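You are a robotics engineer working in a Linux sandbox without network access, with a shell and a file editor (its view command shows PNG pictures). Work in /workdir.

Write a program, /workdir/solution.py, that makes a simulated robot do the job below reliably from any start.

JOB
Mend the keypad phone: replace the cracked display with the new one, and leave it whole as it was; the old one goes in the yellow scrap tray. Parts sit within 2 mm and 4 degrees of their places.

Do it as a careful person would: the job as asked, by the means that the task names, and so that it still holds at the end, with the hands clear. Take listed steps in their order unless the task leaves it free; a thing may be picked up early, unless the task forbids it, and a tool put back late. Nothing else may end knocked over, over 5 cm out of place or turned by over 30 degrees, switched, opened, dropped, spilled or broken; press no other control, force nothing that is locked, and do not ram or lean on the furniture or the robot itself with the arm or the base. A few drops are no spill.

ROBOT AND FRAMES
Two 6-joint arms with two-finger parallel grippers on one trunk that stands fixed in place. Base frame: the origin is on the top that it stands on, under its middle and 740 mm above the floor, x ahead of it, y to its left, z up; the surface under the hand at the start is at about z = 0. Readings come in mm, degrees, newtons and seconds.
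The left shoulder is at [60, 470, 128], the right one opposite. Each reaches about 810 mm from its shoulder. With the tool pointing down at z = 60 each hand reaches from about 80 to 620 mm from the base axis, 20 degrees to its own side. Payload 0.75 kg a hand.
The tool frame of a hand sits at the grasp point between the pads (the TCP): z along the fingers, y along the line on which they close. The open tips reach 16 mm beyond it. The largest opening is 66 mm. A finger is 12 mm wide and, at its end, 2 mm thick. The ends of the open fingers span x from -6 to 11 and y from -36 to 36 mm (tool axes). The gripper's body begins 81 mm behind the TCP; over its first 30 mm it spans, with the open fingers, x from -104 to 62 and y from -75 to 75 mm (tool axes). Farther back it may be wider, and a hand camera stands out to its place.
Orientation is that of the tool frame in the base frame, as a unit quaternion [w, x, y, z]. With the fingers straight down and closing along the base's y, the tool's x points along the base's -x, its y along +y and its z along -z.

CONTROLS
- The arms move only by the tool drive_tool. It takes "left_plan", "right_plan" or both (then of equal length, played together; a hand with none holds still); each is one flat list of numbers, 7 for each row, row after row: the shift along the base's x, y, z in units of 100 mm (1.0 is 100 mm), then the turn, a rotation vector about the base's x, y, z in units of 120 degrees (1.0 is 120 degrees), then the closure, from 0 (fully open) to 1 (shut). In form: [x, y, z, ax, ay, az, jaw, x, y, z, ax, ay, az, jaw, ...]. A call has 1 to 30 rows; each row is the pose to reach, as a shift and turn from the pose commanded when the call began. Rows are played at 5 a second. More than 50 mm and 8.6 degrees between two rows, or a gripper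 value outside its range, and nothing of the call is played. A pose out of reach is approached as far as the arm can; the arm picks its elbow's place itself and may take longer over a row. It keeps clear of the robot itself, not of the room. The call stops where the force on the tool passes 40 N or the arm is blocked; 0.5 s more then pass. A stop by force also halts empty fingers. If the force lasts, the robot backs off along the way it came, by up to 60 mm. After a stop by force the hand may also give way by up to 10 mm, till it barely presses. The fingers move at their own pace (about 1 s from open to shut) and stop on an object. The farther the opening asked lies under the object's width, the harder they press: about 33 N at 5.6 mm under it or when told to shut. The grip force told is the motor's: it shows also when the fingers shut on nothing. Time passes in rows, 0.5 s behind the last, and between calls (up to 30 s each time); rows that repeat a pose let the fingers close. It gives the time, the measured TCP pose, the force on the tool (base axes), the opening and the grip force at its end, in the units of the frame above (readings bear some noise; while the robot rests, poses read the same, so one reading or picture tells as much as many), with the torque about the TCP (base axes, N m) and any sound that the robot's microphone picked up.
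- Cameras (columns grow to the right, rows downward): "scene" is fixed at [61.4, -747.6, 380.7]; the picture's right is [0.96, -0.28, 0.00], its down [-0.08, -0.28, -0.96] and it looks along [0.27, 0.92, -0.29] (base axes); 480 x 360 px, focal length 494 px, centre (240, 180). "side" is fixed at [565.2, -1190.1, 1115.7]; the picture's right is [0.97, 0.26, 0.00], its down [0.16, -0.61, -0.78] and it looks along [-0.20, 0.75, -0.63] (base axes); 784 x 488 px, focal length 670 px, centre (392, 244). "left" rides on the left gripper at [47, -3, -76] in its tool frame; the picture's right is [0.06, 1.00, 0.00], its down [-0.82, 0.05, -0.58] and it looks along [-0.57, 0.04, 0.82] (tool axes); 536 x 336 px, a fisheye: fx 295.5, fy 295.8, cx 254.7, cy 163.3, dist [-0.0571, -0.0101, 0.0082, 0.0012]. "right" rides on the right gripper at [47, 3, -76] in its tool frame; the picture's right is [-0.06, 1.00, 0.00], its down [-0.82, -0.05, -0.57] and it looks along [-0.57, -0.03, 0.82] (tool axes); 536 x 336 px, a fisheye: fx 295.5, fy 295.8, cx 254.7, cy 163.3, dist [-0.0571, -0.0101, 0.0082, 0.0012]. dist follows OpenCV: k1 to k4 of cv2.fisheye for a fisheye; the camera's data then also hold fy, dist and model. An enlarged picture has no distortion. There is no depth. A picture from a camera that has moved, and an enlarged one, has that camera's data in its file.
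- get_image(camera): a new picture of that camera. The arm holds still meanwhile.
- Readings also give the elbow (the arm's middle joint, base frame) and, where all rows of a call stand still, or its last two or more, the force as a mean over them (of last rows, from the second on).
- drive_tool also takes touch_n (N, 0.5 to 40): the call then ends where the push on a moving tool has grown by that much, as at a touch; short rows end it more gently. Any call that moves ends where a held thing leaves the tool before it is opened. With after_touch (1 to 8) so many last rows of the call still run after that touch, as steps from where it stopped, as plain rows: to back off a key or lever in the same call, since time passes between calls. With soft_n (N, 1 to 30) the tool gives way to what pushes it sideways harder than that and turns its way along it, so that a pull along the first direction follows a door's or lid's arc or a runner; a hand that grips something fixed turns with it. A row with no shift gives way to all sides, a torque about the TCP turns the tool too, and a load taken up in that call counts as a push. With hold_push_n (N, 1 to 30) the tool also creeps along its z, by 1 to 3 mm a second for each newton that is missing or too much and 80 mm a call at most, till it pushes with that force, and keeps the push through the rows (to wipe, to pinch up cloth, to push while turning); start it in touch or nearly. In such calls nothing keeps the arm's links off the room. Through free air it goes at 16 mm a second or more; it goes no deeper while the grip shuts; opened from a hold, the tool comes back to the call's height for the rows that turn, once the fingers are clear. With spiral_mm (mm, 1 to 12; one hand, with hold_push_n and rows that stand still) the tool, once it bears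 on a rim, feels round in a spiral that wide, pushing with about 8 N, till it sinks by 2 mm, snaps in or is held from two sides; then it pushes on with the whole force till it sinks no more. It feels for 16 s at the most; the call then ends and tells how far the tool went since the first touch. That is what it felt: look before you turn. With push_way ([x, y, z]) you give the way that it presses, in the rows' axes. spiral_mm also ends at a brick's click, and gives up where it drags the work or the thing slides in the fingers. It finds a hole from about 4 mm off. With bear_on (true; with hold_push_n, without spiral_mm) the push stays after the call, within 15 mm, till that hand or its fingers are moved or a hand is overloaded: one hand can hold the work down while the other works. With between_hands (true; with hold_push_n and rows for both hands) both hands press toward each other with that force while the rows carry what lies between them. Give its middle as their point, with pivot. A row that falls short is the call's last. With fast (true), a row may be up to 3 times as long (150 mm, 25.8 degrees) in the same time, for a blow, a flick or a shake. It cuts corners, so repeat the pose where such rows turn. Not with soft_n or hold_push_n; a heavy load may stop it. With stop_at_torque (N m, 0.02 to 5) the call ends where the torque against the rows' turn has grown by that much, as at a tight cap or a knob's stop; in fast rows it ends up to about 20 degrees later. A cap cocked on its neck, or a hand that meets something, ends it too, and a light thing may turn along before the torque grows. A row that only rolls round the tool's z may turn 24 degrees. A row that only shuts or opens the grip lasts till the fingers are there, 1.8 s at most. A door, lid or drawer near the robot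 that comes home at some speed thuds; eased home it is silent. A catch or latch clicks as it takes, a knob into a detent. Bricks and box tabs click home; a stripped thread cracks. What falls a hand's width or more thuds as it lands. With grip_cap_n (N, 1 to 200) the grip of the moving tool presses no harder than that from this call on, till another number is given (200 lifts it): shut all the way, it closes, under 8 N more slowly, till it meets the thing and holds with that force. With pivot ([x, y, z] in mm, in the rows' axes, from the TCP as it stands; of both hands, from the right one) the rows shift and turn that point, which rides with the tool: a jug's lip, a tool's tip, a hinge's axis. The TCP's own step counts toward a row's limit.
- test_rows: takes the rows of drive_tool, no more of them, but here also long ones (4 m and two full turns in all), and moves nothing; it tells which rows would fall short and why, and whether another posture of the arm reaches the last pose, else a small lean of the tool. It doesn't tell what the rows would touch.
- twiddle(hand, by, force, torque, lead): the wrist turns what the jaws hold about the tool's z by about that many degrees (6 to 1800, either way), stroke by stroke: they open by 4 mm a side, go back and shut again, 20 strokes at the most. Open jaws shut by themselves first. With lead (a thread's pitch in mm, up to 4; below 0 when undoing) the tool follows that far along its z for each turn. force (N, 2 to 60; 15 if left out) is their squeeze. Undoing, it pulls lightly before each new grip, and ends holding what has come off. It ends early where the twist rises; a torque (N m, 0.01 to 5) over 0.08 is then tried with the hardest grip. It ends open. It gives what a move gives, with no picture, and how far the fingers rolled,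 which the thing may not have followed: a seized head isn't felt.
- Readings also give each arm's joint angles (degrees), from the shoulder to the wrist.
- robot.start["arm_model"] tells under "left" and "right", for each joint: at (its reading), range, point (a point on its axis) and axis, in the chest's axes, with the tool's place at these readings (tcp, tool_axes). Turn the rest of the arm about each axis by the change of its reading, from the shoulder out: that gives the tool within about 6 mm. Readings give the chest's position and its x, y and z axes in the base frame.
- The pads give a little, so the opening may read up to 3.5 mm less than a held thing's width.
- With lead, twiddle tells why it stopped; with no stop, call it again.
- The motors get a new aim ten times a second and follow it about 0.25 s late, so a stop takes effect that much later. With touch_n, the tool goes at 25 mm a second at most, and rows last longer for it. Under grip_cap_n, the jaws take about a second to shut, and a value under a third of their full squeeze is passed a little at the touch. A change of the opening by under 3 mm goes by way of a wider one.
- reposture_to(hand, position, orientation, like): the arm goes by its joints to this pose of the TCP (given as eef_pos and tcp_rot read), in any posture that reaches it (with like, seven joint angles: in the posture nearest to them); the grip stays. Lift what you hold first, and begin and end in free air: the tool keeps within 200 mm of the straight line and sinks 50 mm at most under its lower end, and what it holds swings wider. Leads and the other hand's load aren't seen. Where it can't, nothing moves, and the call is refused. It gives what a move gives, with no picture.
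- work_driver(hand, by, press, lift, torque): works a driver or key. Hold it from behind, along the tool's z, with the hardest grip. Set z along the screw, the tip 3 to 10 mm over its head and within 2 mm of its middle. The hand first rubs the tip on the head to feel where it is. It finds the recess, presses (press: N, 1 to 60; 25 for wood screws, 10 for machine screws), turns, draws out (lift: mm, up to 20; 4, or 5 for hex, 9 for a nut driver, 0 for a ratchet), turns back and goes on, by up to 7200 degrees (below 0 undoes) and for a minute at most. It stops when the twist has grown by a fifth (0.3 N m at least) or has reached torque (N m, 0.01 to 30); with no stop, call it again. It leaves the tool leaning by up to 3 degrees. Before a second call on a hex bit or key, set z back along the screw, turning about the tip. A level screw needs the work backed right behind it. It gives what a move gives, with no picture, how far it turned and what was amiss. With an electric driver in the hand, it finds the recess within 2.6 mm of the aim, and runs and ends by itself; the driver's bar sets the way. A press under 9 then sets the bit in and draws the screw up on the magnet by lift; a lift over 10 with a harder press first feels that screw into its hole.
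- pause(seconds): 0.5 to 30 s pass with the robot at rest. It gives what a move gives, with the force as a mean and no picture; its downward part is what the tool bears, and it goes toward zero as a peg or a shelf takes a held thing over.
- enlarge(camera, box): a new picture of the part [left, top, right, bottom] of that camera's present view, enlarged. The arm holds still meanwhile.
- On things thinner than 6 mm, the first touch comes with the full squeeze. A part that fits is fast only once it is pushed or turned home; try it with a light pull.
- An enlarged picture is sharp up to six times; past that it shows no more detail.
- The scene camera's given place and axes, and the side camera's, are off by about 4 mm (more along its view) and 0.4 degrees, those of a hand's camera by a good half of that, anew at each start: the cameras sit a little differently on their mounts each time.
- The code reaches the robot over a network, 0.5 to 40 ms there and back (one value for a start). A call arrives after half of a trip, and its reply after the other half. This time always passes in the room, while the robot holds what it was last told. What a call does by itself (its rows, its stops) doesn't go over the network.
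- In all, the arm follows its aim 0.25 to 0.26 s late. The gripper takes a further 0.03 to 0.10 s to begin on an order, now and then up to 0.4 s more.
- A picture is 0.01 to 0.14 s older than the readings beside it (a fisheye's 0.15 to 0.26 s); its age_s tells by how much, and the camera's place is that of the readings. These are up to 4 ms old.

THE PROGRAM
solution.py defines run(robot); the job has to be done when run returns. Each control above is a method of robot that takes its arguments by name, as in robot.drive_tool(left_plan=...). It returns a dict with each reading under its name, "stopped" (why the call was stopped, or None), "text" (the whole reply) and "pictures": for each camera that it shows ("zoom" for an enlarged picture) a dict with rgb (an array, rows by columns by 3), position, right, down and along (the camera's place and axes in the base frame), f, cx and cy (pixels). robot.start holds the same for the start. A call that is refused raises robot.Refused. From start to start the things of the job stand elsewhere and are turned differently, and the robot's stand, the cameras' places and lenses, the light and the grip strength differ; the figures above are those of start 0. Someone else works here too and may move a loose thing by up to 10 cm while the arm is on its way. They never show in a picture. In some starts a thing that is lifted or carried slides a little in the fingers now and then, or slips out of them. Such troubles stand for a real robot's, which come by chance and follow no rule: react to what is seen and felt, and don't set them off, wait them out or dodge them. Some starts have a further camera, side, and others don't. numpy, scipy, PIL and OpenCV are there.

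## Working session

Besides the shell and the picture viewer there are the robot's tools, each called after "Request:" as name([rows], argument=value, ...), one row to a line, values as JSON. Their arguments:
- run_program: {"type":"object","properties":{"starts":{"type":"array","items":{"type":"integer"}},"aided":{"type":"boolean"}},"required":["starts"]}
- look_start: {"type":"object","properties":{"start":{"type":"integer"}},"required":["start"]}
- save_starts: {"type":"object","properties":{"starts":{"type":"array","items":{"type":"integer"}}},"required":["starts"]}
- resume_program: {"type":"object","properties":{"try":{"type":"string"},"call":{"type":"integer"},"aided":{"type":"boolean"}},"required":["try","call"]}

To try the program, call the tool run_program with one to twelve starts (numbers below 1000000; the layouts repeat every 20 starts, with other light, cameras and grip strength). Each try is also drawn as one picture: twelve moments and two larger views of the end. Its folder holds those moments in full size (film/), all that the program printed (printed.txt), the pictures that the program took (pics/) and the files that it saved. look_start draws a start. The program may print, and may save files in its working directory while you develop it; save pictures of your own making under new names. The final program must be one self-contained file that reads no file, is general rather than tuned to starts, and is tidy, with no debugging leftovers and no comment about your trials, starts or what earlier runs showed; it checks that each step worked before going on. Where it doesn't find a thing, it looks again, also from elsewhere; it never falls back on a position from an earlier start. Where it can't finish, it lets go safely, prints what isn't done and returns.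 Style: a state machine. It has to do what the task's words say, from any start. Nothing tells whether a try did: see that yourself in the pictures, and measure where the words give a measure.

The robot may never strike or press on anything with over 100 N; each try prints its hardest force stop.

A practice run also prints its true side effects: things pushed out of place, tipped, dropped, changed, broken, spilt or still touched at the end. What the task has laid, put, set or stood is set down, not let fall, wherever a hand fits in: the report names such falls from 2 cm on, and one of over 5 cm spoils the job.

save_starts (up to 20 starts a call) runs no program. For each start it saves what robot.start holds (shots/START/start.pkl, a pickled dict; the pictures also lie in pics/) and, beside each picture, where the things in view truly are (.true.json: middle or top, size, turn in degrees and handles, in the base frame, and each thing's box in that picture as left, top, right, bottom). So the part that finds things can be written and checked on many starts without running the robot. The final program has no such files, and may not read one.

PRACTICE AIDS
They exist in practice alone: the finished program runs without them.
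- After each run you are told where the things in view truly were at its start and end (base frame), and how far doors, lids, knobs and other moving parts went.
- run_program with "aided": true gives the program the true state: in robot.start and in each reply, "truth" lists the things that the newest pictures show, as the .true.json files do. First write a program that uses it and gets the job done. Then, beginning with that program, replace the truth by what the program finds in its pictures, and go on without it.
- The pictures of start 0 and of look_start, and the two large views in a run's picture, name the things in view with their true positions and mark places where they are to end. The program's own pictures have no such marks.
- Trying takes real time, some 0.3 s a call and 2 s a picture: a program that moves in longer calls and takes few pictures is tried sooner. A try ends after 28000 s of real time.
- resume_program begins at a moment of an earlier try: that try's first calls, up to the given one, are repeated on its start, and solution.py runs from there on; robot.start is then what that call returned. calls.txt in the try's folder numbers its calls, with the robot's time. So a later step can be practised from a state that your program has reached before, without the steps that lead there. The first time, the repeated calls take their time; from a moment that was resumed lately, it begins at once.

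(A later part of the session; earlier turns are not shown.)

```bash
cd /workdir; python3 -c "
import json,glob,pickle
for i in range(20):
    t=json.load(open(f'shots/{i}/pics/000_scene.true.json'))['things']
    s=pickle.load(open(f'shots/{i}/start.pkl','rb'))
    print(i, list(s['pictures']), s['left_eef_pos'], s['right_eef_pos'], s['pictures']['scene']['position'], s['arm_model']['left']['point'][0],s['arm_model']['right']['point'][0], s['chest position'])
    for x in t:
        print('    ',x['name'],x.get('centre',x.get('top')),x['size'],x['yaw'], end=';')
    print()
"; python3 -c "import numpy,scipy,cv2,PIL; print(numpy.__version__,scipy.__version__,cv2.__version__,PIL.__version__)"; python3 -c "import matplotlib"
```

```text
0 ['scene', 'right', 'left', 'side'] [345.4, 235.2, 215.4] [336.4, -102.2, 213.5] [  61.4 -747.6  380.7] [60.0, 470.0, -48.0] [60.0, -470.0, -48.0] [0.0, 0.1, 128.1]
     new display [233.0, 170.0, 14.0] [44.0, 35.0, 4.0] -90.0;     front shell [263.0, -20.0, 24.0] [112.0, 48.0, 9.0] -90.0;     battery cover [263.0, -20.0, 29.0] [112.0, 48.0, 14.0] -90.0;     yellow scrap tray [368.0, 195.0, 4.0] [120.0, 90.0] 90.0;     scrap tray [368.0, 195.0, 12.0] [130.0, 100.0, 24.0] -90.0;     leaflet [580.0, -48.0, 133.0] [420.0, 193.0, 265.0] -86.0;     wide camera [335.0, -435.0, 15.0] [13.0, 13.0, 4.0] -90.0;     loudspeaker [279.0, -435.0, 15.0] [18.0, 13.0, 5.0] -90.0;     card reader [391.0, -435.0, 15.0] [22.0, 11.0, 3.0] -90.0;     headphone socket [223.0, -435.0, 16.0] [10.0, 8.0, 5.0] -90.0;     zoom camera [335.0, -493.0, 15.0] [11.0, 11.0, 4.0] -90.0;     camera bezel [391.0, -493.0, 15.0] [35.0, 20.0, 4.0] -90.0;     vibration motor [279.0, -493.0, 15.0] [9.0, 9.0, 4.0] -90.0;     small parts board [316.0, -493.0, 7.0] [170.0, 250.0, 13.0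] -90.0;
1 ['scene', 'right', 'left', 'side'] [297.8, 191.1, 281.8] [331.3, -117.0, 213.7] [ 201.2 -776.4  414.3] [60.0, 470.0, -48.0] [60.0, -470.0, -48.0] [0.1, 0.0, 127.9]
     new display [233.0, 170.0, 14.0] [44.0, 35.0, 4.0] -90.0;     front shell [263.0, -20.0, 24.0] [112.0, 48.0, 9.0] -90.0;     battery cover [263.0, -20.0, 29.0] [112.0, 48.0, 14.0] -90.0;     yellow scrap tray [368.0, 195.0, 4.0] [120.0, 90.0] 90.0;     leaflet [572.0, -68.0, 133.0] [420.0, 193.0, 265.0] -84.0;     scrap tray [368.0, 195.0, 12.0] [130.0, 100.0, 24.0] -90.0;     wide camera [335.0, -435.0, 15.0] [13.0, 13.0, 4.0] -90.0;     loudspeaker [279.0, -435.0, 15.0] [18.0, 13.0, 5.0] -90.0;     card reader [391.0, -435.0, 15.0] [22.0, 11.0, 3.0] -90.0;     headphone socket [223.0, -435.0, 16.0] [10.0, 8.0, 5.0] -90.0;     zoom camera [335.0, -493.0, 15.0] [11.0, 11.0, 4.0] -90.0;     vibration motor [279.0, -493.0, 15.0] [9.0, 9.0, 4.0] -90.0;     camera bezel [391.0, -493.0, 15.0] [35.0, 20.0, 4.0] -90.0;     small parts board [316.0, -493.0, 7.0] [170.0, 250.0, 13.0] -90.0;     earpiece [223.0, -493.0, 15.0] [8.0, 13.0, 4.0] -90.0;
2 ['scene', 'right', 'left', 'side'] [288.4, 304.4, 327.8] [286.2, -10.8, 212.4] [ -20.4 -542.8  342.1] [60.0, 470.0, -48.0] [60.0, -470.0, -48.0] [0.0, -0.1, 128.0]
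     new display [283.0, 270.0, 14.0] [44.0, 35.0, 4.0] -90.0;     front shell [313.0, 80.0, 24.0] [112.0, 48.0, 9.0] -90.0;     battery cover [313.0, 80.0, 29.0] [112.0, 48.0, 14.0] -90.0;     yellow scrap tray [418.0, 295.0, 4.0] [120.0, 90.0] 90.0;     scrap tray [418.0, 295.0, 12.0] [130.0, 100.0, 24.0] -90.0;     leaflet [608.0, 137.0, 133.0] [420.0, 193.0, 265.0] -84.0;     headphone socket [273.0, -335.0, 16.0] [10.0, 8.0, 5.0] -90.0;     loudspeaker [329.0, -335.0, 15.0] [18.0, 13.0, 5.0] -90.0;     wide camera [385.0, -335.0, 15.0] [13.0, 13.0, 4.0] -90.0;     card reader [441.0, -335.0, 15.0] [22.0, 11.0, 3.0] -90.0;     earpiece [273.0, -393.0, 15.0] [8.0, 13.0, 4.0] -90.0;     vibration motor [329.0, -393.0, 15.0] [9.0, 9.0, 4.0] -90.0;     zoom camera [385.0, -393.0, 15.0] [11.0, 11.0, 4.0] -90.0;     small parts board [366.0, -393.0, 7.0] [170.0, 250.0, 13.0] -90.0;
3 ['scene', 'right', 'left', 'side'] [277.6, 348.9, 279.8] [394.8, -469.8, 202.2] [  73.2 -935.1  344.8] [60.0, 470.0, -48.0] [60.0, -470.0, -48.0] [0.0, -0.1, 128.1]
     new display [233.0, 270.0, 14.0] [44.0, 35.0, 4.0] -90.0;     front shell [263.0, 80.0, 24.0] [112.0, 48.0, 9.0] -90.0;     battery cover [263.0, 80.0, 29.0] [112.0, 48.0, 14.0] -90.0;     yellow scrap tray [368.0, 295.0, 4.0] [120.0, 90.0] 90.0;     speaker cover [403.0, -451.0, 9.0] [19.0, 53.0, 6.0] -90.0;     chip shield [335.0, -451.0, 15.0] [27.0, 13.0, 3.0] -90.0;     camera bezel [391.0, -393.0, 15.0] [35.0, 20.0, 4.0] -90.0;     zoom camera [335.0, -393.0, 15.0] [11.0, 11.0, 4.0] -90.0;     port board [279.0, -451.0, 15.0] [20.0, 15.0, 5.0] -90.0;     small parts board [316.0, -393.0, 7.0] [170.0, 250.0, 13.0] -90.0;     card reader [391.0, -335.0, 15.0] [22.0, 11.0, 3.0] -90.0;     vibration motor [279.0, -393.0, 15.0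] [9.0, 9.0, 4.0] -90.0;     wide camera [335.0, -335.0, 15.0] [13.0, 13.0, 4.0] -90.0;     selfie camera [223.0, -451.0, 15.0] [8.0, 8.0, 5.0] -90.0;     loudspeaker [279.0, -335.0, 15.0] [18.0, 13.0, 5.0] -90.0;     earpiece [223.0, -393.0, 15.0] [8.0, 13.0, 4.0] -90.0;
4 ['scene', 'right', 'left', 'side'] [316.0, 274.5, 275.1] [287.3, 1.5, 212.9] [-244.7 -519.3  395.3] [60.0, 470.0, -48.0] [60.0, -470.0, -48.0] [-0.0, -0.0, 128.1]
     new display [183.0, 220.0, 14.0] [44.0, 35.0, 4.0] -90.0;     front shell [213.0, 30.0, 24.0] [112.0, 48.0, 9.0] -90.0;     battery cover [213.0, 30.0, 29.0] [112.0, 48.0, 14.0] -90.0;     yellow scrap tray [318.0, 245.0, 4.0] [120.0, 90.0] 90.0;     leaflet [518.0, 71.0, 133.0] [420.0, 193.0, 265.0] -89.0;     scrap tray [318.0, 245.0, 12.0] [130.0, 100.0, 24.0] -90.0;     wide camera [285.0, -385.0, 15.0] [13.0, 13.0, 4.0] -90.0;     loudspeaker [229.0, -385.0, 15.0] [18.0, 13.0, 5.0] -90.0;     card reader [341.0, -385.0, 15.0] [22.0, 11.0, 3.0] -90.0;
5 ['scene', 'right', 'left', 'side'] [356.6, 217.7, 214.6] [338.5, -92.7, 213.7] [-321.2 -455.2  404.3] [60.0, 470.0, -48.0] [60.0, -470.0, -48.0] [0.1, -0.2, 127.9]
     new display [233.0, 170.0, 14.0] [44.0, 35.0, 4.0] -90.0;     front shell [263.0, -20.0, 24.0] [112.0, 48.0, 9.0] -90.0;     battery cover [263.0, -20.0, 29.0] [112.0, 48.0, 14.0] -90.0;     yellow scrap tray [368.0, 195.0, 4.0] [120.0, 90.0] 90.0;     scrap tray [368.0, 195.0, 12.0] [130.0, 100.0, 24.0] -90.0;     leaflet [581.0, 19.0, 133.0] [420.0, 193.0, 265.0] -91.0;     wide camera [335.0, -435.0, 15.0] [13.0, 13.0, 4.0] -90.0;     card reader [391.0, -435.0, 15.0] [22.0, 11.0, 3.0] -90.0;     loudspeaker [279.0, -435.0, 15.0] [18.0, 13.0, 5.0] -90.0;     headphone socket [223.0, -435.0, 16.0] [10.0, 8.0, 5.0] -90.0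;     zoom camera [335.0, -493.0, 15.0] [11.0, 11.0, 4.0] -90.0;     camera bezel [391.0, -493.0, 15.0] [35.0, 20.0, 4.0] -90.0;
6 ['scene', 'right', 'left', 'side'] [389.4, 236.7, 214.7] [280.0, -65.3, 267.7] [ 522.4 -626.2  416.9] [60.0, 470.0, -48.0] [60.0, -470.0, -48.0] [0.0, 0.2, 127.8]
     new display [233.0, 170.0, 14.0] [44.0, 35.0, 4.0] -90.0;     front shell [263.0, -20.0, 24.0] [112.0, 48.0, 9.0] -90.0;     battery cover [263.0, -20.0, 29.0] [112.0, 48.0, 14.0] -90.0;     yellow scrap tray [368.0, 195.0, 4.0] [120.0, 90.0] 90.0;     scrap tray [368.0, 195.0, 12.0] [130.0, 100.0, 24.0] -90.0;     leaflet [566.0, 39.0, 133.0] [420.0, 193.0, 265.0] -85.0;     loudspeaker [279.0, -435.0, 15.0] [18.0, 13.0, 5.0] -90.0;     wide camera [335.0, -435.0, 15.0] [13.0, 13.0, 4.0] -90.0;     headphone socket [223.0, -435.0, 16.0] [10.0, 8.0, 5.0] -90.0;
7 ['scene', 'right', 'left', 'side'] [420.6, 421.6, 249.7] [350.2, -34.1, 212.3] [-266.6 -860.8  524.5] [60.0, 470.0, -48.0] [60.0, -470.0, -48.0] [0.0, -0.0, 127.8]
     new display [183.0, 220.0, 14.0] [44.0, 35.0, 4.0] -85.0;     front shell [213.0, 30.0, 24.0] [112.0, 48.0, 9.0] -90.0;     battery cover [213.0, 30.0, 29.0] [112.0, 48.0, 14.0] -90.0;     yellow scrap tray [318.0, 245.0, 4.0] [120.0, 90.0] 90.0;     leaflet [501.0, 59.0, 133.0] [420.0, 193.0, 265.0] -89.0;     scrap tray [318.0, 245.0, 12.0] [130.0, 100.0, 24.0] -90.0;     card reader [341.0, -385.0, 15.0] [22.0, 11.0, 3.0] -90.0;     wide camera [285.0, -385.0, 15.0] [13.0, 13.0, 4.0] -90.0;     loudspeaker [229.0, -385.0, 15.0] [18.0, 13.0, 5.0] -90.0;
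8 ['scene', 'right', 'left', 'side'] [294.3, 197.2, 309.4] [338.4, -93.0, 213.7] [ 569.3 -964.3  526.2] [60.0, 470.0, -48.0] [60.0, -470.0, -48.0] [-0.2, -0.0, 128.1]
     new display [283.0, 170.0, 14.0] [44.0, 35.0, 4.0] -90.0;     front shell [313.0, -20.0, 24.0] [112.0, 48.0, 9.0] -90.0;     battery cover [313.0, -20.0, 29.0] [112.0, 48.0, 14.0] -90.0;     yellow scrap tray [418.0, 195.0, 4.0] [120.0, 90.0] 90.0;     scrap tray [418.0, 195.0, 12.0] [130.0, 100.0, 24.0] -90.0;     leaflet [638.0, 88.0, 133.0] [420.0, 193.0, 265.0] -91.0;     loudspeaker [329.0, -435.0, 15.0] [18.0, 13.0, 5.0] -90.0;     wide camera [385.0, -435.0, 15.0] [13.0, 13.0, 4.0] -90.0;     headphone socket [273.0, -435.0, 16.0] [10.0, 8.0, 5.0] -90.0;     card reader [441.0, -435.0, 15.0] [22.0, 11.0, 3.0] -90.0;     vibration motor [329.0, -493.0, 15.0] [9.0, 9.0, 4.0] -90.0;
9 ['scene', 'right', 'left', 'side'] [371.9, 190.8, 214.3] [334.2, -110.0, 213.7] [-351.2 -546.6  340.2] [60.0, 470.0, -48.0] [60.0, -470.0, -48.0] [0.0, 0.0, 127.9]
     new display [231.0, 170.0, 14.0] [44.0, 35.0, 4.0] -93.0;     front shell [263.0, -20.0, 24.0] [112.0, 48.0, 9.0] -90.0;     battery cover [263.0, -20.0, 29.0] [112.0, 48.0, 14.0] -90.0;     yellow scrap tray [368.0, 195.0, 4.0] [120.0, 90.0] 90.0;     scrap tray [368.0, 195.0, 12.0] [130.0, 100.0, 24.0] -90.0;     leaflet [580.0, -116.0, 133.0] [420.0, 193.0, 265.0] -95.0;     wide camera [335.0, -435.0, 15.0] [13.0, 13.0, 4.0] -90.0;     loudspeaker [279.0, -435.0, 15.0] [18.0, 13.0, 5.0] -90.0;     card reader [391.0, -435.0, 15.0] [22.0, 11.0, 3.0] -90.0;     headphone socket [223.0, -435.0, 16.0] [10.0, 8.0, 5.0] -90.0;     zoom camera [335.0, -493.0, 15.0] [11.0, 11.0, 4.0] -90.0;     vibration motor [279.0, -493.0, 15.0] [9.0, 9.0, 4.0] -90.0;     camera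 bezel [391.0, -493.0, 15.0] [35.0, 20.0, 4.0] -90.0;     small parts board [316.0, -493.0, 7.0] [170.0, 250.0, 13.0] -90.0;     earpiece [223.0, -493.0, 15.0] [8.0, 13.0, 4.0] -90.0;
10 ['scene', 'right', 'left', 'side'] [348.9, 229.3, 215.4] [334.0, -109.0, 214.0] [-113.  -640.1  472. ] [60.0, 470.0, -48.0] [60.0, -470.0, -48.0] [0.1, -0.2, 127.9]
     new display [233.0, 170.0, 14.0] [44.0, 35.0, 4.0] -90.0;     front shell [263.0, -20.0, 24.0] [112.0, 48.0, 9.0] -90.0;     battery cover [263.0, -20.0, 29.0] [112.0, 48.0, 14.0] -90.0;     yellow scrap tray [368.0, 195.0, 4.0] [120.0, 90.0] 90.0;     scrap tray [368.0, 195.0, 12.0] [130.0, 100.0, 24.0] -90.0;     leaflet [550.0, -41.0, 133.0] [420.0, 193.0, 265.0] -88.0;     wide camera [335.0, -435.0, 15.0] [13.0, 13.0, 4.0] -90.0;     card reader [391.0, -435.0, 15.0] [22.0, 11.0, 3.0] -90.0;     loudspeaker [279.0, -435.0, 15.0] [18.0, 13.0, 5.0] -90.0;     headphone socket [223.0, -435.0, 16.0] [10.0, 8.0, 5.0] -90.0;     zoom camera [335.0, -493.0, 15.0] [11.0, 11.0, 4.0] -90.0;     camera bezel [391.0, -493.0, 15.0] [35.0, 20.0, 4.0] -90.0;     vibration motor [279.0, -493.0, 15.0] [9.0, 9.0, 4.0] -90.0;     small parts board [316.0, -493.0, 7.0] [170.0, 250.0, 13.0] -90.0;     earpiece [223.0, -493.0, 15.0] [8.0, 13.0, 4.0] -90.0;
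11 ['scene', 'right', 'left', 'side'] [343.7, 237.9, 215.3] [337.3, -100.4, 235.4] [ -372.5 -1324.    730.8] [60.0, 470.0, -48.0] [60.0, -470.0, -48.0] [-0.0, 0.1, 128.0]
     new display [233.0, 170.0, 14.0] [44.0, 35.0, 4.0] -90.0;     front shell [263.0, -20.0, 24.0] [112.0, 48.0, 9.0] -90.0;     battery cover [263.0, -20.0, 29.0] [112.0, 48.0, 14.0] -90.0;     yellow scrap tray [368.0, 195.0, 4.0] [120.0, 90.0] 90.0;     scrap tray [368.0, 195.0, 12.0] [130.0, 100.0, 24.0] -90.0;     leaflet [553.0, -67.0, 133.0] [420.0, 193.0, 265.0] -85.0;     wide camera [335.0, -435.0, 15.0] [13.0, 13.0, 4.0] -90.0;     loudspeaker [279.0, -435.0, 15.0] [18.0, 13.0, 5.0] -90.0;     card reader [391.0, -435.0, 15.0] [22.0, 11.0, 3.0] -90.0;     headphone socket [223.0, -435.0, 16.0] [10.0, 8.0, 5.0] -90.0;
12 ['scene', 'right', 'left', 'side'] [311.9, 167.9, 287.8] [334.7, -107.4, 213.4] [-130.8 -557.2  496.4] [60.0, 470.0, -48.0] [60.0, -470.0, -48.0] [0.0, -0.0, 127.9]
     new display [233.0, 170.0, 14.0] [44.0, 35.0, 4.0] -90.0;     front shell [263.0, -20.0, 24.0] [112.0, 48.0, 9.0] -90.0;     battery cover [263.0, -20.0, 29.0] [112.0, 48.0, 14.0] -90.0;     yellow scrap tray [368.0, 195.0, 4.0] [120.0, 90.0] 90.0;     scrap tray [368.0, 195.0, 12.0] [130.0, 100.0, 24.0] -90.0;     leaflet [561.0, 31.0, 133.0] [420.0, 193.0, 265.0] -89.0;     wide camera [335.0, -435.0, 15.0] [13.0, 13.0, 4.0] -90.0;     loudspeaker [279.0, -435.0, 15.0] [18.0, 13.0, 5.0] -90.0;     card reader [391.0, -435.0, 15.0] [22.0, 11.0, 3.0] -90.0;     headphone socket [223.0, -435.0, 16.0] [10.0, 8.0, 5.0] -90.0;     zoom camera [335.0, -493.0, 15.0] [11.0, 11.0, 4.0] -90.0;     vibration motor [279.0, -493.0, 15.0] [9.0, 9.0, 4.0] -90.0;     camera bezel [391.0, -493.0, 15.0] [35.0, 20.0, 4.0] -90.0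;     small parts board [316.0, -493.0, 7.0] [170.0, 250.0, 13.0] -90.0;     earpiece [223.0, -493.0, 15.0] [8.0, 13.0, 4.0] -90.0;
13 ['scene', 'right', 'left', 'side'] [334.3, 251.1, 276.8] [338.0, -96.2, 213.5] [ 205.9 -789.9  302.7] [60.0, 470.0, -48.0] [60.0, -470.0, -48.0] [0.1, 0.1, 128.0]
     new display [234.0, 171.0, 14.0] [44.0, 35.0, 4.0] -94.0;     front shell [263.0, -20.0, 24.0] [112.0, 48.0, 9.0] -90.0;     battery cover [263.0, -20.0, 29.0] [112.0, 48.0, 14.0] -90.0;     yellow scrap tray [368.0, 195.0, 4.0] [120.0, 90.0] 90.0;     leaflet [584.0, -55.0, 133.0] [420.0, 193.0, 265.0] -85.0;     scrap tray [368.0, 195.0, 12.0] [130.0, 100.0, 24.0] -90.0;     wide camera [335.0, -435.0, 15.0] [13.0, 13.0, 4.0] -90.0;     loudspeaker [279.0, -435.0, 15.0] [18.0, 13.0, 5.0] -90.0;     card reader [391.0, -435.0, 15.0] [22.0, 11.0, 3.0] -90.0;     headphone socket [223.0, -435.0, 16.0] [10.0, 8.0, 5.0] -90.0;     zoom camera [335.0, -493.0, 15.0] [11.0, 11.0, 4.0] -90.0;     camera bezel [391.0, -493.0, 15.0] [35.0, 20.0, 4.0] -90.0;     vibration motor [279.0, -493.0, 15.0] [9.0, 9.0, 4.0] -90.0;     small parts board [316.0, -493.0, 7.0] [170.0, 250.0, 13.0] -90.0;
14 ['scene', 'right', 'left', 'side'] [352.3, 224.6, 214.6] [276.8, -77.6, 274.2] [ 188.2 -684.3  328.4] [60.0, 470.0, -48.0] [60.0, -470.0, -48.0] [-0.0, -0.2, 127.9]
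     new display [233.0, 170.0, 14.0] [44.0, 35.0, 4.0] -90.0;     front shell [263.0, -20.0, 24.0] [112.0, 48.0, 9.0] -90.0;     battery cover [263.0, -20.0, 29.0] [112.0, 48.0, 14.0] -90.0;     yellow scrap tray [368.0, 195.0, 4.0] [120.0, 90.0] 90.0;     scrap tray [368.0, 195.0, 12.0] [130.0, 100.0, 24.0] -90.0;     leaflet [581.0, 83.0, 133.0] [420.0, 193.0, 265.0] -85.0;     loudspeaker [279.0, -435.0, 15.0] [18.0, 13.0, 5.0] -90.0;     wide camera [335.0, -435.0, 15.0] [13.0, 13.0, 4.0] -90.0;     headphone socket [223.0, -435.0, 16.0] [10.0, 8.0, 5.0] -90.0;
15 ['scene', 'right', 'left', 'side'] [296.1, 194.2, 268.7] [333.4, -112.7, 237.9] [-181.8 -676.4  438.8] [60.0, 470.0, -48.0] [60.0, -470.0, -48.0] [0.1, 0.3, 127.9]
     new display [233.0, 170.0, 14.0] [44.0, 35.0, 4.0] -90.0;     front shell [263.0, -20.0, 24.0] [112.0, 48.0, 9.0] -90.0;     battery cover [263.0, -20.0, 29.0] [112.0, 48.0, 14.0] -90.0;     yellow scrap tray [338.0, 136.0, 4.0] [120.0, 90.0] -13.0;     scrap tray [338.0, 136.0, 12.0] [130.0, 100.0, 24.0] 167.0;     leaflet [566.0, -107.0, 133.0] [420.0, 193.0, 265.0] -91.0;     wide camera [335.0, -435.0, 15.0] [13.0, 13.0, 4.0] -90.0;     loudspeaker [279.0, -435.0, 15.0] [18.0, 13.0, 5.0] -90.0;     card reader [391.0, -435.0, 15.0] [22.0, 11.0, 3.0] -90.0;     headphone socket [223.0, -435.0, 16.0] [10.0, 8.0, 5.0] -90.0;     zoom camera [335.0, -493.0, 15.0] [11.0, 11.0, 4.0] -90.0;     vibration motor [279.0, -493.0, 15.0] [9.0, 9.0, 4.0] -90.0;     camera bezel [391.0, -493.0, 15.0] [35.0, 20.0, 4.0] -90.0;     small parts board [316.0, -493.0, 7.0] [170.0, 250.0, 13.0] -90.0;
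16 ['scene', 'right', 'left', 'side'] [388.8, 319.1, 215.2] [345.7, -62.7, 212.9] [-294.1 -456.4  478.7] [60.0, 470.0, -48.0] [60.0, -470.0, -48.0] [0.0, 0.0, 128.0]
     new display [183.0, 170.0, 14.0] [44.0, 35.0, 4.0] -90.0;     front shell [213.0, -20.0, 24.0] [112.0, 48.0, 9.0] -90.0;     battery cover [213.0, -20.0, 29.0] [112.0, 48.0, 14.0] -90.0;     yellow scrap tray [318.0, 195.0, 4.0] [120.0, 90.0] 90.0;     leaflet [513.0, 64.0, 133.0] [420.0, 193.0, 265.0] -88.0;     scrap tray [318.0, 195.0, 12.0] [130.0, 100.0, 24.0] -90.0;     card reader [341.0, -435.0, 15.0] [22.0, 11.0, 3.0] -90.0;     wide camera [285.0, -435.0, 15.0] [13.0, 13.0, 4.0] -90.0;     loudspeaker [229.0, -435.0, 15.0] [18.0, 13.0, 5.0] -90.0;
17 ['scene', 'right', 'left', 'side'] [303.6, 182.1, 255.2] [347.2, -55.7, 212.7] [ 179.7 -807.7  301.2] [60.0, 470.0, -48.0] [60.0, -470.0, -48.0] [-0.1, 0.0, 128.0]
     new display [233.0, 170.0, 14.0] [44.0, 35.0, 4.0] -90.0;     front shell [263.0, -20.0, 24.0] [112.0, 48.0, 9.0] -90.0;     battery cover [263.0, -20.0, 29.0] [112.0, 48.0, 14.0] -90.0;     yellow scrap tray [368.0, 195.0, 4.0] [120.0, 90.0] 90.0;     leaflet [576.0, -78.0, 133.0] [420.0, 193.0, 265.0] -85.0;     scrap tray [368.0, 195.0, 12.0] [130.0, 100.0, 24.0] -90.0;     wide camera [335.0, -435.0, 15.0] [13.0, 13.0, 4.0] -90.0;     card reader [391.0, -435.0, 15.0] [22.0, 11.0, 3.0] -90.0;     loudspeaker [279.0, -435.0, 15.0] [18.0, 13.0, 5.0] -90.0;     headphone socket [223.0, -435.0, 16.0] [10.0, 8.0, 5.0] -90.0;
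18 ['scene', 'right', 'left', 'side'] [368.2, 324.3, 285.1] [287.4, -9.9, 212.3] [-221.6 -449.8  323.9] [60.0, 470.0, -48.0] [60.0, -470.0, -48.0] [-0.1, -0.1, 128.1]
     new display [283.0, 270.0, 14.0] [44.0, 35.0, 4.0] -90.0;     front shell [313.0, 80.0, 24.0] [112.0, 48.0, 9.0] -90.0;     battery cover [313.0, 80.0, 29.0] [112.0, 48.0, 14.0] -90.0;     yellow scrap tray [418.0, 295.0, 4.0] [120.0, 90.0] 90.0;     scrap tray [418.0, 295.0, 12.0] [130.0, 100.0, 24.0] -90.0;     leaflet [608.0, 107.0, 133.0] [420.0, 193.0, 265.0] -85.0;     headphone socket [273.0, -335.0, 16.0] [10.0, 8.0, 5.0] -90.0;     loudspeaker [329.0, -335.0, 15.0] [18.0, 13.0, 5.0] -90.0;     wide camera [385.0, -335.0, 15.0] [13.0, 13.0, 4.0] -90.0;     card reader [441.0, -335.0, 15.0] [22.0, 11.0, 3.0] -90.0;     earpiece [273.0, -393.0, 15.0] [8.0, 13.0, 4.0] -90.0;     vibration motor [329.0, -393.0, 15.0] [9.0, 9.0, 4.0] -90.0;     zoom camera [385.0, -393.0, 15.0] [11.0, 11.0, 4.0] -90.0;     small parts board [366.0, -393.0, 7.0] [170.0, 250.0, 13.0] -90.0;
19 ['scene', 'right', 'left', 'side'] [372.9, 187.5, 213.8] [280.7, -62.0, 248.4] [ 171.1 -786.   371.3] [60.0, 470.0, -48.0] [60.0, -470.0, -48.0] [-0.1, -0.0, 128.0]
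     new display [233.0, 170.0, 14.0] [44.0, 35.0, 4.0] -90.0;     front shell [263.0, -20.0, 24.0] [112.0, 48.0, 9.0] -90.0;     battery cover [263.0, -20.0, 29.0] [112.0, 48.0, 14.0] -90.0;     yellow scrap tray [368.0, 195.0, 4.0] [120.0, 90.0] 90.0;     scrap tray [368.0, 195.0, 12.0] [130.0, 100.0, 24.0] -90.0;     leaflet [564.0, -70.0, 133.0] [420.0, 193.0, 265.0] -83.0;     loudspeaker [279.0, -435.0, 15.0] [18.0, 13.0, 5.0] -90.0;     wide camera [335.0, -435.0, 15.0] [13.0, 13.0, 4.0] -90.0;     headphone socket [223.0, -435.0, 16.0] [10.0, 8.0, 5.0] -90.0;
2.3.5 1.16.1 4.12.0 12.3.0Traceback (most recent call last):
  File "<string>", line 1, in <module>
    import matplotlib
ModuleNotFoundError: No module named 'matplotlib'
```

```bash
cd /workdir; mkdir -p v; python3 -c "
import cv2,numpy as np
ims=[cv2.imread(f'shots/{i}/pics/000_scene.png') for i in range(20)]
for k in range(2):
    m=np.vstack([np.hstack(ims[k*12+r*4:k*12+r*4+4]) for r in range(3 if k==0 else 2)])
    cv2.imwrite(f'v/scenes{k}.png',m)
"
```

```text
(no output)
```

View /workdir/v/scenes0.png

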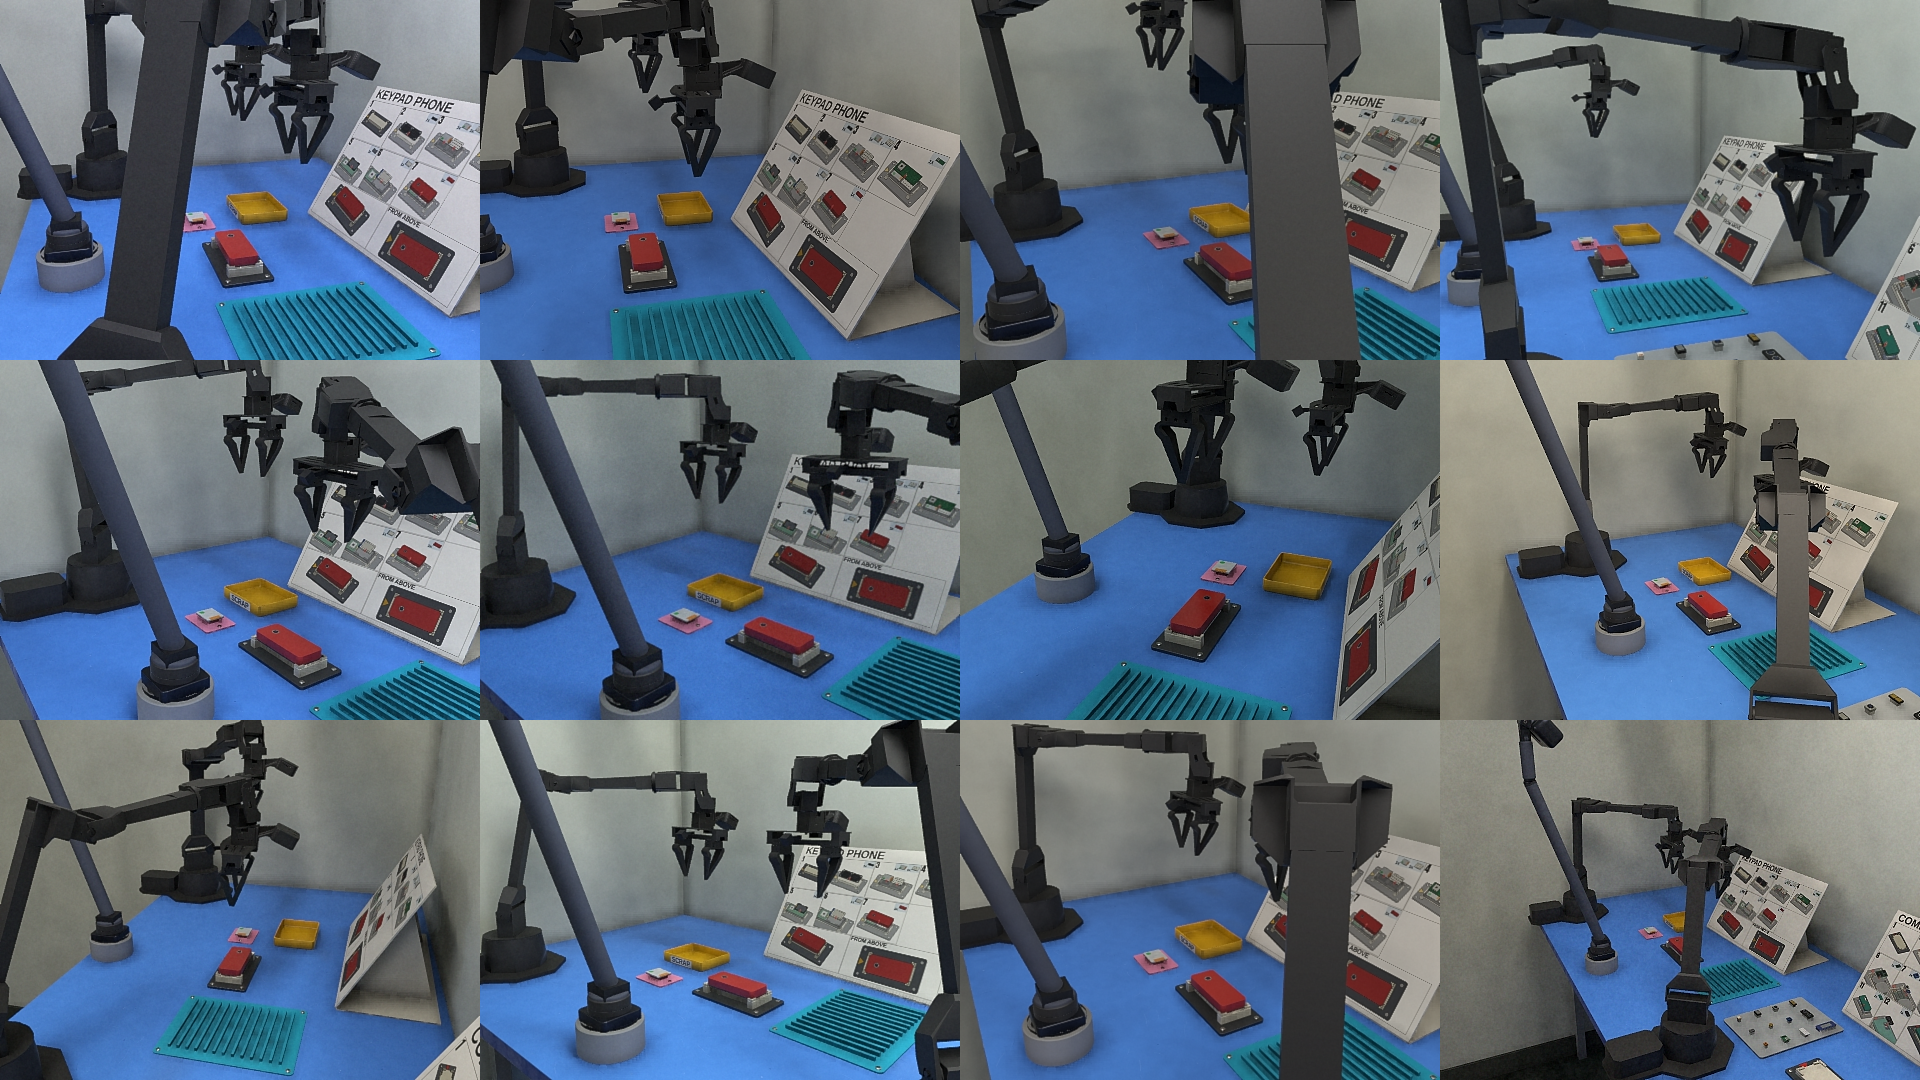

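```bash
cd /workdir; cat > solution.py <<'EOF'
import numpy as np, cv2
def run(robot):
    print(dir(robot))
    for box in ([270,80,480,300],[300,90,400,165],[370,95,470,170],[290,140,390,215],[360,140,460,215],[280,190,380,265],[360,200,460,290],[200,250,320,340],[140,230,220,290]):
        r=robot.enlarge(camera='scene',box=box)
        print(r['text'][:300], {k:(v if k!='rgb' else v.shape) for k,v in r['pictures']['zoom'].items()})
EOF
```

```text
(no output)
```

Request:
run_program(starts=[9], aided=true)

```text
start 9: the program ran to its end; ended at 0 s after 9 calls; force stops 0; side effects: none; picture: runs/002_start9/film.png
truly, at the start (base frame, mm): new display middle [231.0, 170.0, 14.0], turned -93.0 degrees; front shell middle [263.0, -20.0, 24.0], turned -90.0 degrees; battery cover middle [263.0, -20.0, 29.0], turned -90.0 degrees; yellow scrap tray top [368.0, 195.0, 4.0], turned 90.0 degrees; scrap tray middle [368.0, 195.0, 12.0], turned -90.0 degrees; leaflet middle [580.0, -116.0, 133.0], turned -95.0 degrees; wide camera middle [335.0, -435.0, 15.0], turned -90.0 degrees; loudspeaker middle [279.0, -435.0, 15.0], turned -90.0 degrees; card reader middle [391.0, -435.0, 15.0], turned -90.0 degrees; headphone socket middle [223.0, -435.0, 16.0], turned -90.0 degrees; zoom camera middle [335.0, -493.0, 15.0], turned -90.0 degrees; vibration motor middle [279.0, -493.0, 15.0], turned -90.0 degrees; camera bezel middle [391.0, -493.0, 15.0], turned -90.0 degrees; small parts board middle [316.0, -493.0, 7.0], turned -90.0 degrees; earpiece middle [223.0, -493.0, 15.0], turned -90.0 degrees
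truly, at the end (base frame, mm): new display middle [231.0, 170.0, 14.0], turned -93.0 degrees; front shell middle [263.0, -20.0, 24.0], turned -90.0 degrees; battery cover middle [263.0, -20.0, 29.0], turned -90.0 degrees; yellow scrap tray top [368.0, 195.0, 4.0], turned 90.0 degrees; scrap tray middle [368.0, 195.0, 12.0], turned -90.0 degrees; leaflet middle [580.0, -116.0, 133.0], turned -95.0 degrees; wide camera middle [335.0, -435.0, 15.0], turned -90.0 degrees; loudspeaker middle [279.0, -435.0, 15.0], turned -90.0 degrees; card reader middle [391.0, -435.0, 15.0], turned -90.0 degrees; headphone socket middle [223.0, -435.0, 16.0], turned -90.0 degrees; zoom camera middle [335.0, -493.0, 15.0], turned -90.0 degrees; vibration motor middle [279.0, -493.0, 15.0], turned -90.0 degrees; camera bezel middle [391.0, -493.0, 15.0], turned -90.0 degrees; small parts board middle [316.0, -493.0, 7.0], turned -90.0 degrees; earpiece middle [223.0, -493.0, 15.0], turned -90.0 degrees
5.3, 'cx': 87.3, 'cy': 163.6, 'age_s': 0.035, 'rgb': (360, 480, 3)}
4.80 times; it has an f, cx and cy of its own {'position': array([-351.2, -546.6,  340.2]), 'right': array([ 0.6794, -0.7338,  0.    ]), 'down': array([-0.1367, -0.1266, -0.9825]), 'along': array([ 0.7209,  0.6675, -0.1863]), 'f': 2186.2, 'cx': -288.0, 'cy': 432.0, 'age_s': 0.032, 'rgb': (360, 480, 3)}
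4.80 times; it has an f, cx and cy of its own {'position': array([-351.2, -546.6,  340.2]), 'right': array([ 0.6794, -0.7338,  0.    ]), 'down': array([-0.1367, -0.1266, -0.9825]), 'along': array([ 0.7209,  0.6675, -0.1863]), 'f': 2186.2, 'cx': -624.0, 'cy': 408.0, 'age_s': 0.038, 'rgb': (360, 480, 3)}
4.80 times; it has an f, cx and cy of its own {'position': array([-351.2, -546.6,  340.2]), 'right': array([ 0.6794, -0.7338,  0.    ]), 'down': array([-0.1367, -0.1266, -0.9825]), 'along': array([ 0.7209,  0.6675, -0.1863]), 'f': 2186.2, 'cx': -240.0, 'cy': 192.0, 'age_s': 0.035, 'rgb': (360, 480, 3)}
4.80 times; it has an f, cx and cy of its own {'position': array([-351.2, -546.6,  340.2]), 'right': array([ 0.6794, -0.7338,  0.    ]), 'down': array([-0.1367, -0.1266, -0.9825]), 'along': array([ 0.7209,  0.6675, -0.1863]), 'f': 2186.2, 'cx': -576.0, 'cy': 192.0, 'age_s': 0.031, 'rgb': (360, 480, 3)}
4.80 times; it has an f, cx and cy of its own {'position': array([-351.2, -546.6,  340.2]), 'right': array([ 0.6794, -0.7338,  0.    ]), 'down': array([-0.1367, -0.1266, -0.9825]), 'along': array([ 0.7209,  0.6675, -0.1863]), 'f': 2186.2, 'cx': -192.0, 'cy': -48.0, 'age_s': 0.038, 'rgb': (360, 480, 3)}
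4.00 times; it has an f, cx and cy of its own {'position': array([-351.2, -546.6,  340.2]), 'right': array([ 0.6794, -0.7338,  0.    ]), 'down': array([-0.1367, -0.1266, -0.9825]), 'along': array([ 0.7209,  0.6675, -0.1863]), 'f': 1821.8, 'cx': -440.0, 'cy': -80.0, 'age_s': 0.045, 'rgb': (360, 480, 3)}
4.00 times; it has an f, cx and cy of its own {'position': array([-351.2, -546.6,  340.2]), 'right': array([ 0.6794, -0.7338,  0.    ]), 'down': array([-0.1367, -0.1266, -0.9825]), 'along': array([ 0.7209,  0.6675, -0.1863]), 'f': 1821.8, 'cx': 160.0, 'cy': -280.0, 'age_s': 0.018, 'rgb': (360, 480, 3)}
6.00 times; it has an f, cx and cy of its own {'position': array([-351.2, -546.6,  340.2]), 'right': array([ 0.6794, -0.7338,  0.    ]), 'down': array([-0.1367, -0.1266, -0.9825]), 'along': array([ 0.7209,  0.6675, -0.1863]), 'f': 2732.7, 'cx': 600.0, 'cy': -300.0, 'age_s': 0.015, 'rgb': (360, 480, 3)}
```

```bash
cd /workdir; ls runs/002_start9 runs/002_start9/*; head -c 700 runs/002_start9/printed.txt; cat runs/002_start9/calls.txt; python3 -c "
import cv2,numpy as np,glob
fs=sorted(glob.glob('runs/002_start9/pics/*zoom*.png'))
ims=[cv2.imread(f) for f in fs]
m=np.vstack([np.hstack(ims[r*3:r*3+3]) for r in range(3)])
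cv2.imwrite('v/a.png',m)
"
```

```text
runs/002_start9/calls.txt
runs/002_start9/film.png
runs/002_start9/printed.txt
runs/002_start9/solution.py

runs/002_start9:
calls.txt
film
film.png
pics
printed.txt
solution.py

runs/002_start9/film:
00_0s.png
01_0s.png
02_0s.png
03_0s.png
04_0s.png
05_0s.png
06_0s.png
07_0s.png
08_0s.png
09_0s.png
10_0s.png
11_0s.png

runs/002_start9/pics:
000_left.json
000_left.png
000_right.json
000_right.png
000_scene.json
000_scene.png
000_side.json
000_side.png
001_zoom.json
001_zoom.png
002_zoom.json
002_zoom.png
003_zoom.json
003_zoom.png
004_zoom.json
004_zoom.png
005_zoom.json
005_zoom.png
006_zoom.json
006_zoom.png
007_zoom.json
007_zoom.png
008_zoom.json
008_zoom.png
009_zoom.json
009_zoom.png
['Refused', '__class__', '__delattr__', '__dict__', '__dir__', '__doc__', '__eq__', '__firstlineno__', '__format__', '__ge__', '__getattr__', '__getattribute__', '__getstate__', '__gt__', '__hash__', '__init__', '__init_subclass__', '__le__', '__lt__', '__module__', '__ne__', '__new__', '__reduce__', '__reduce_ex__', '__repr__', '__setattr__', '__sizeof__', '__static_attributes__', '__str__', '__subclasshook__', '__weakref__', '_answer', '_n', 'start']
1.64 times; it has an f, cx and cy of its own {'position': array([-351.2, -546.6,  340.2]), 'right': array([ 0.6794, -0.7338,  0.    ]), 'down': array([-0.1367, -0.1266, -0.9825]), 'along': array([ 0.7209,  0.6675, -0.1863]), 'f': 745.3, 'cx':1 0.1 s enlarge
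2 0.1 s enlarge
3 0.1 s enlarge
4 0.2 s enlarge
5 0.2 s enlarge
6 0.2 s enlarge
7 0.3 s enlarge
8 0.3 s enlarge
9 0.3 s enlarge
```

View /workdir/v/a.png

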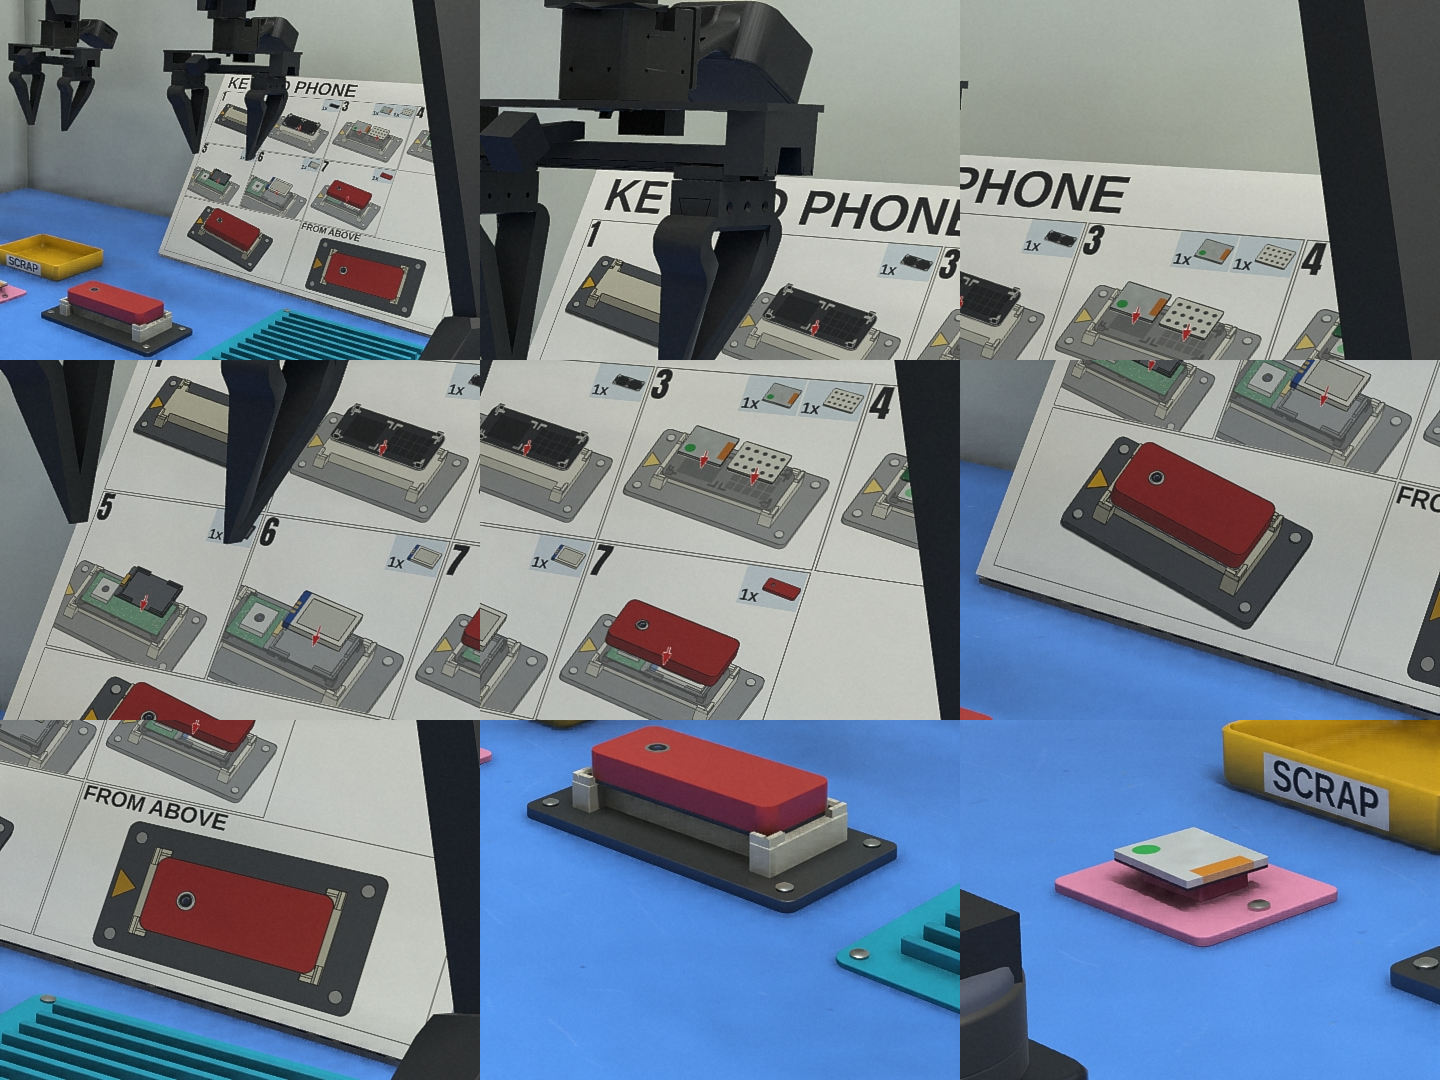

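```bash
cd /workdir; mkdir -p dev; cat > dev/base0.py <<'EOF'
import numpy as np, cv2, pickle
from scipy.spatial.transform import Rotation as Rot
np.set_printoptions(precision=2, suppress=True, linewidth=200)
def qmat(q):
    return Rot.from_quat([q[1],q[2],q[3],q[0]]).as_matrix()
DOWN=np.diag([-1.,1,-1])
def down(yaw=0,pitch=0,roll=0):
    return Rot.from_euler('z',yaw,degrees=True).as_matrix()@Rot.from_euler('yx',[pitch,roll],degrees=True).as_matrix()@DOWN
class Arm:
    def __init__(s,robot,side):
        s.robot=robot; s.side=side; s.take(robot.start)
        s.cp=s.p.copy(); s.cR=s.R.copy(); s.jaw=0.
    def take(s,r):
        s.r=r; h=s.side
        s.p=np.array(r[h+'_eef_pos'],float); s.R=qmat(r[h+'_tcp_rot'])
        s.F=np.array(r[h+'_contact_force']); s.T=np.array(r[h+'_torque']); s.w=r[h+'_gripper_width']; s.g=r[h+'_grasp_force']; s.q=np.array(r[h+'_joint angles'])
    def cmd(s,p=None,R=None,jaw=None,step=40,astep=8,hold=0,**kw):
        p=s.cp if p is None else np.array(p,float); R=s.cR if R is None else R
        jaw=s.jaw if jaw is None else jaw
        d=p-s.cp; rv=Rot.from_matrix(R@s.cR.T).as_rotvec(degrees=True)
        n=int(max(1,np.ceil(np.linalg.norm(d)/step),np.ceil(np.linalg.norm(rv)/astep)))
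        rows=[list(d*(i+1)/n/100)+list(rv*(i+1)/n/120)+[jaw] for i in range(n)]
        rows+=[rows[-1]]*hold
        r=s.robot.drive_tool(**{s.side+'_plan':[float(x) for row in rows for x in row]},**kw)
        s.cp=p.copy(); s.cR=R.copy(); s.jaw=jaw; s.take(r)
        s.show('cmd')
        return r
    def show(s,tag=''):
        print(tag,s.side,'t',s.r['time_s'],'c',s.cp,'p-c',s.p-s.cp,'dR',Rot.from_matrix(s.R@s.cR.T).as_rotvec(degrees=True),'F',s.F,'T',s.T,'w',s.w,'g',s.g,'q',s.q,'stop',s.r['stopped'],list(s.r.get('pictures',{})))
EOF
cat dev/base0.py > solution.py; cat >> solution.py <<'EOF'
def run(robot):
    R=Arm(robot,'right'); L=Arm(robot,'left')
    r=R.cmd([400,-120,230],down(0,-20))
    print(r['text'])
    robot.get_image(camera='right')
    for box in ([150,0,380,145],[150,110,380,255],[150,190,380,335]):
        r=robot.enlarge(camera='right',box=box)
        print(r['text'][:300], {k:(v if k!='rgb' else v.shape) for k,v in r['pictures']['zoom'].items()})
    r=R.cmd([400,30,230],down(0,-20))
    robot.get_image(camera='right')
    for box in ([150,0,380,145],[150,110,380,255],[150,190,380,335]):
        r=robot.enlarge(camera='right',box=box)
    R.cmd([263,-60,200],down(0))
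    R.cmd([263,-60,120],down(90))
    r=robot.get_image(camera='right'); print(r['text'],r.get('truth'))
    robot.get_image(camera='scene')
    R.cmd([263,-20,70],down(90))
    robot.get_image(camera='right')
    robot.enlarge(camera='right',box=[120,20,400,196])
    robot.get_image(camera='scene')
EOF
```

```text
(no output)
```

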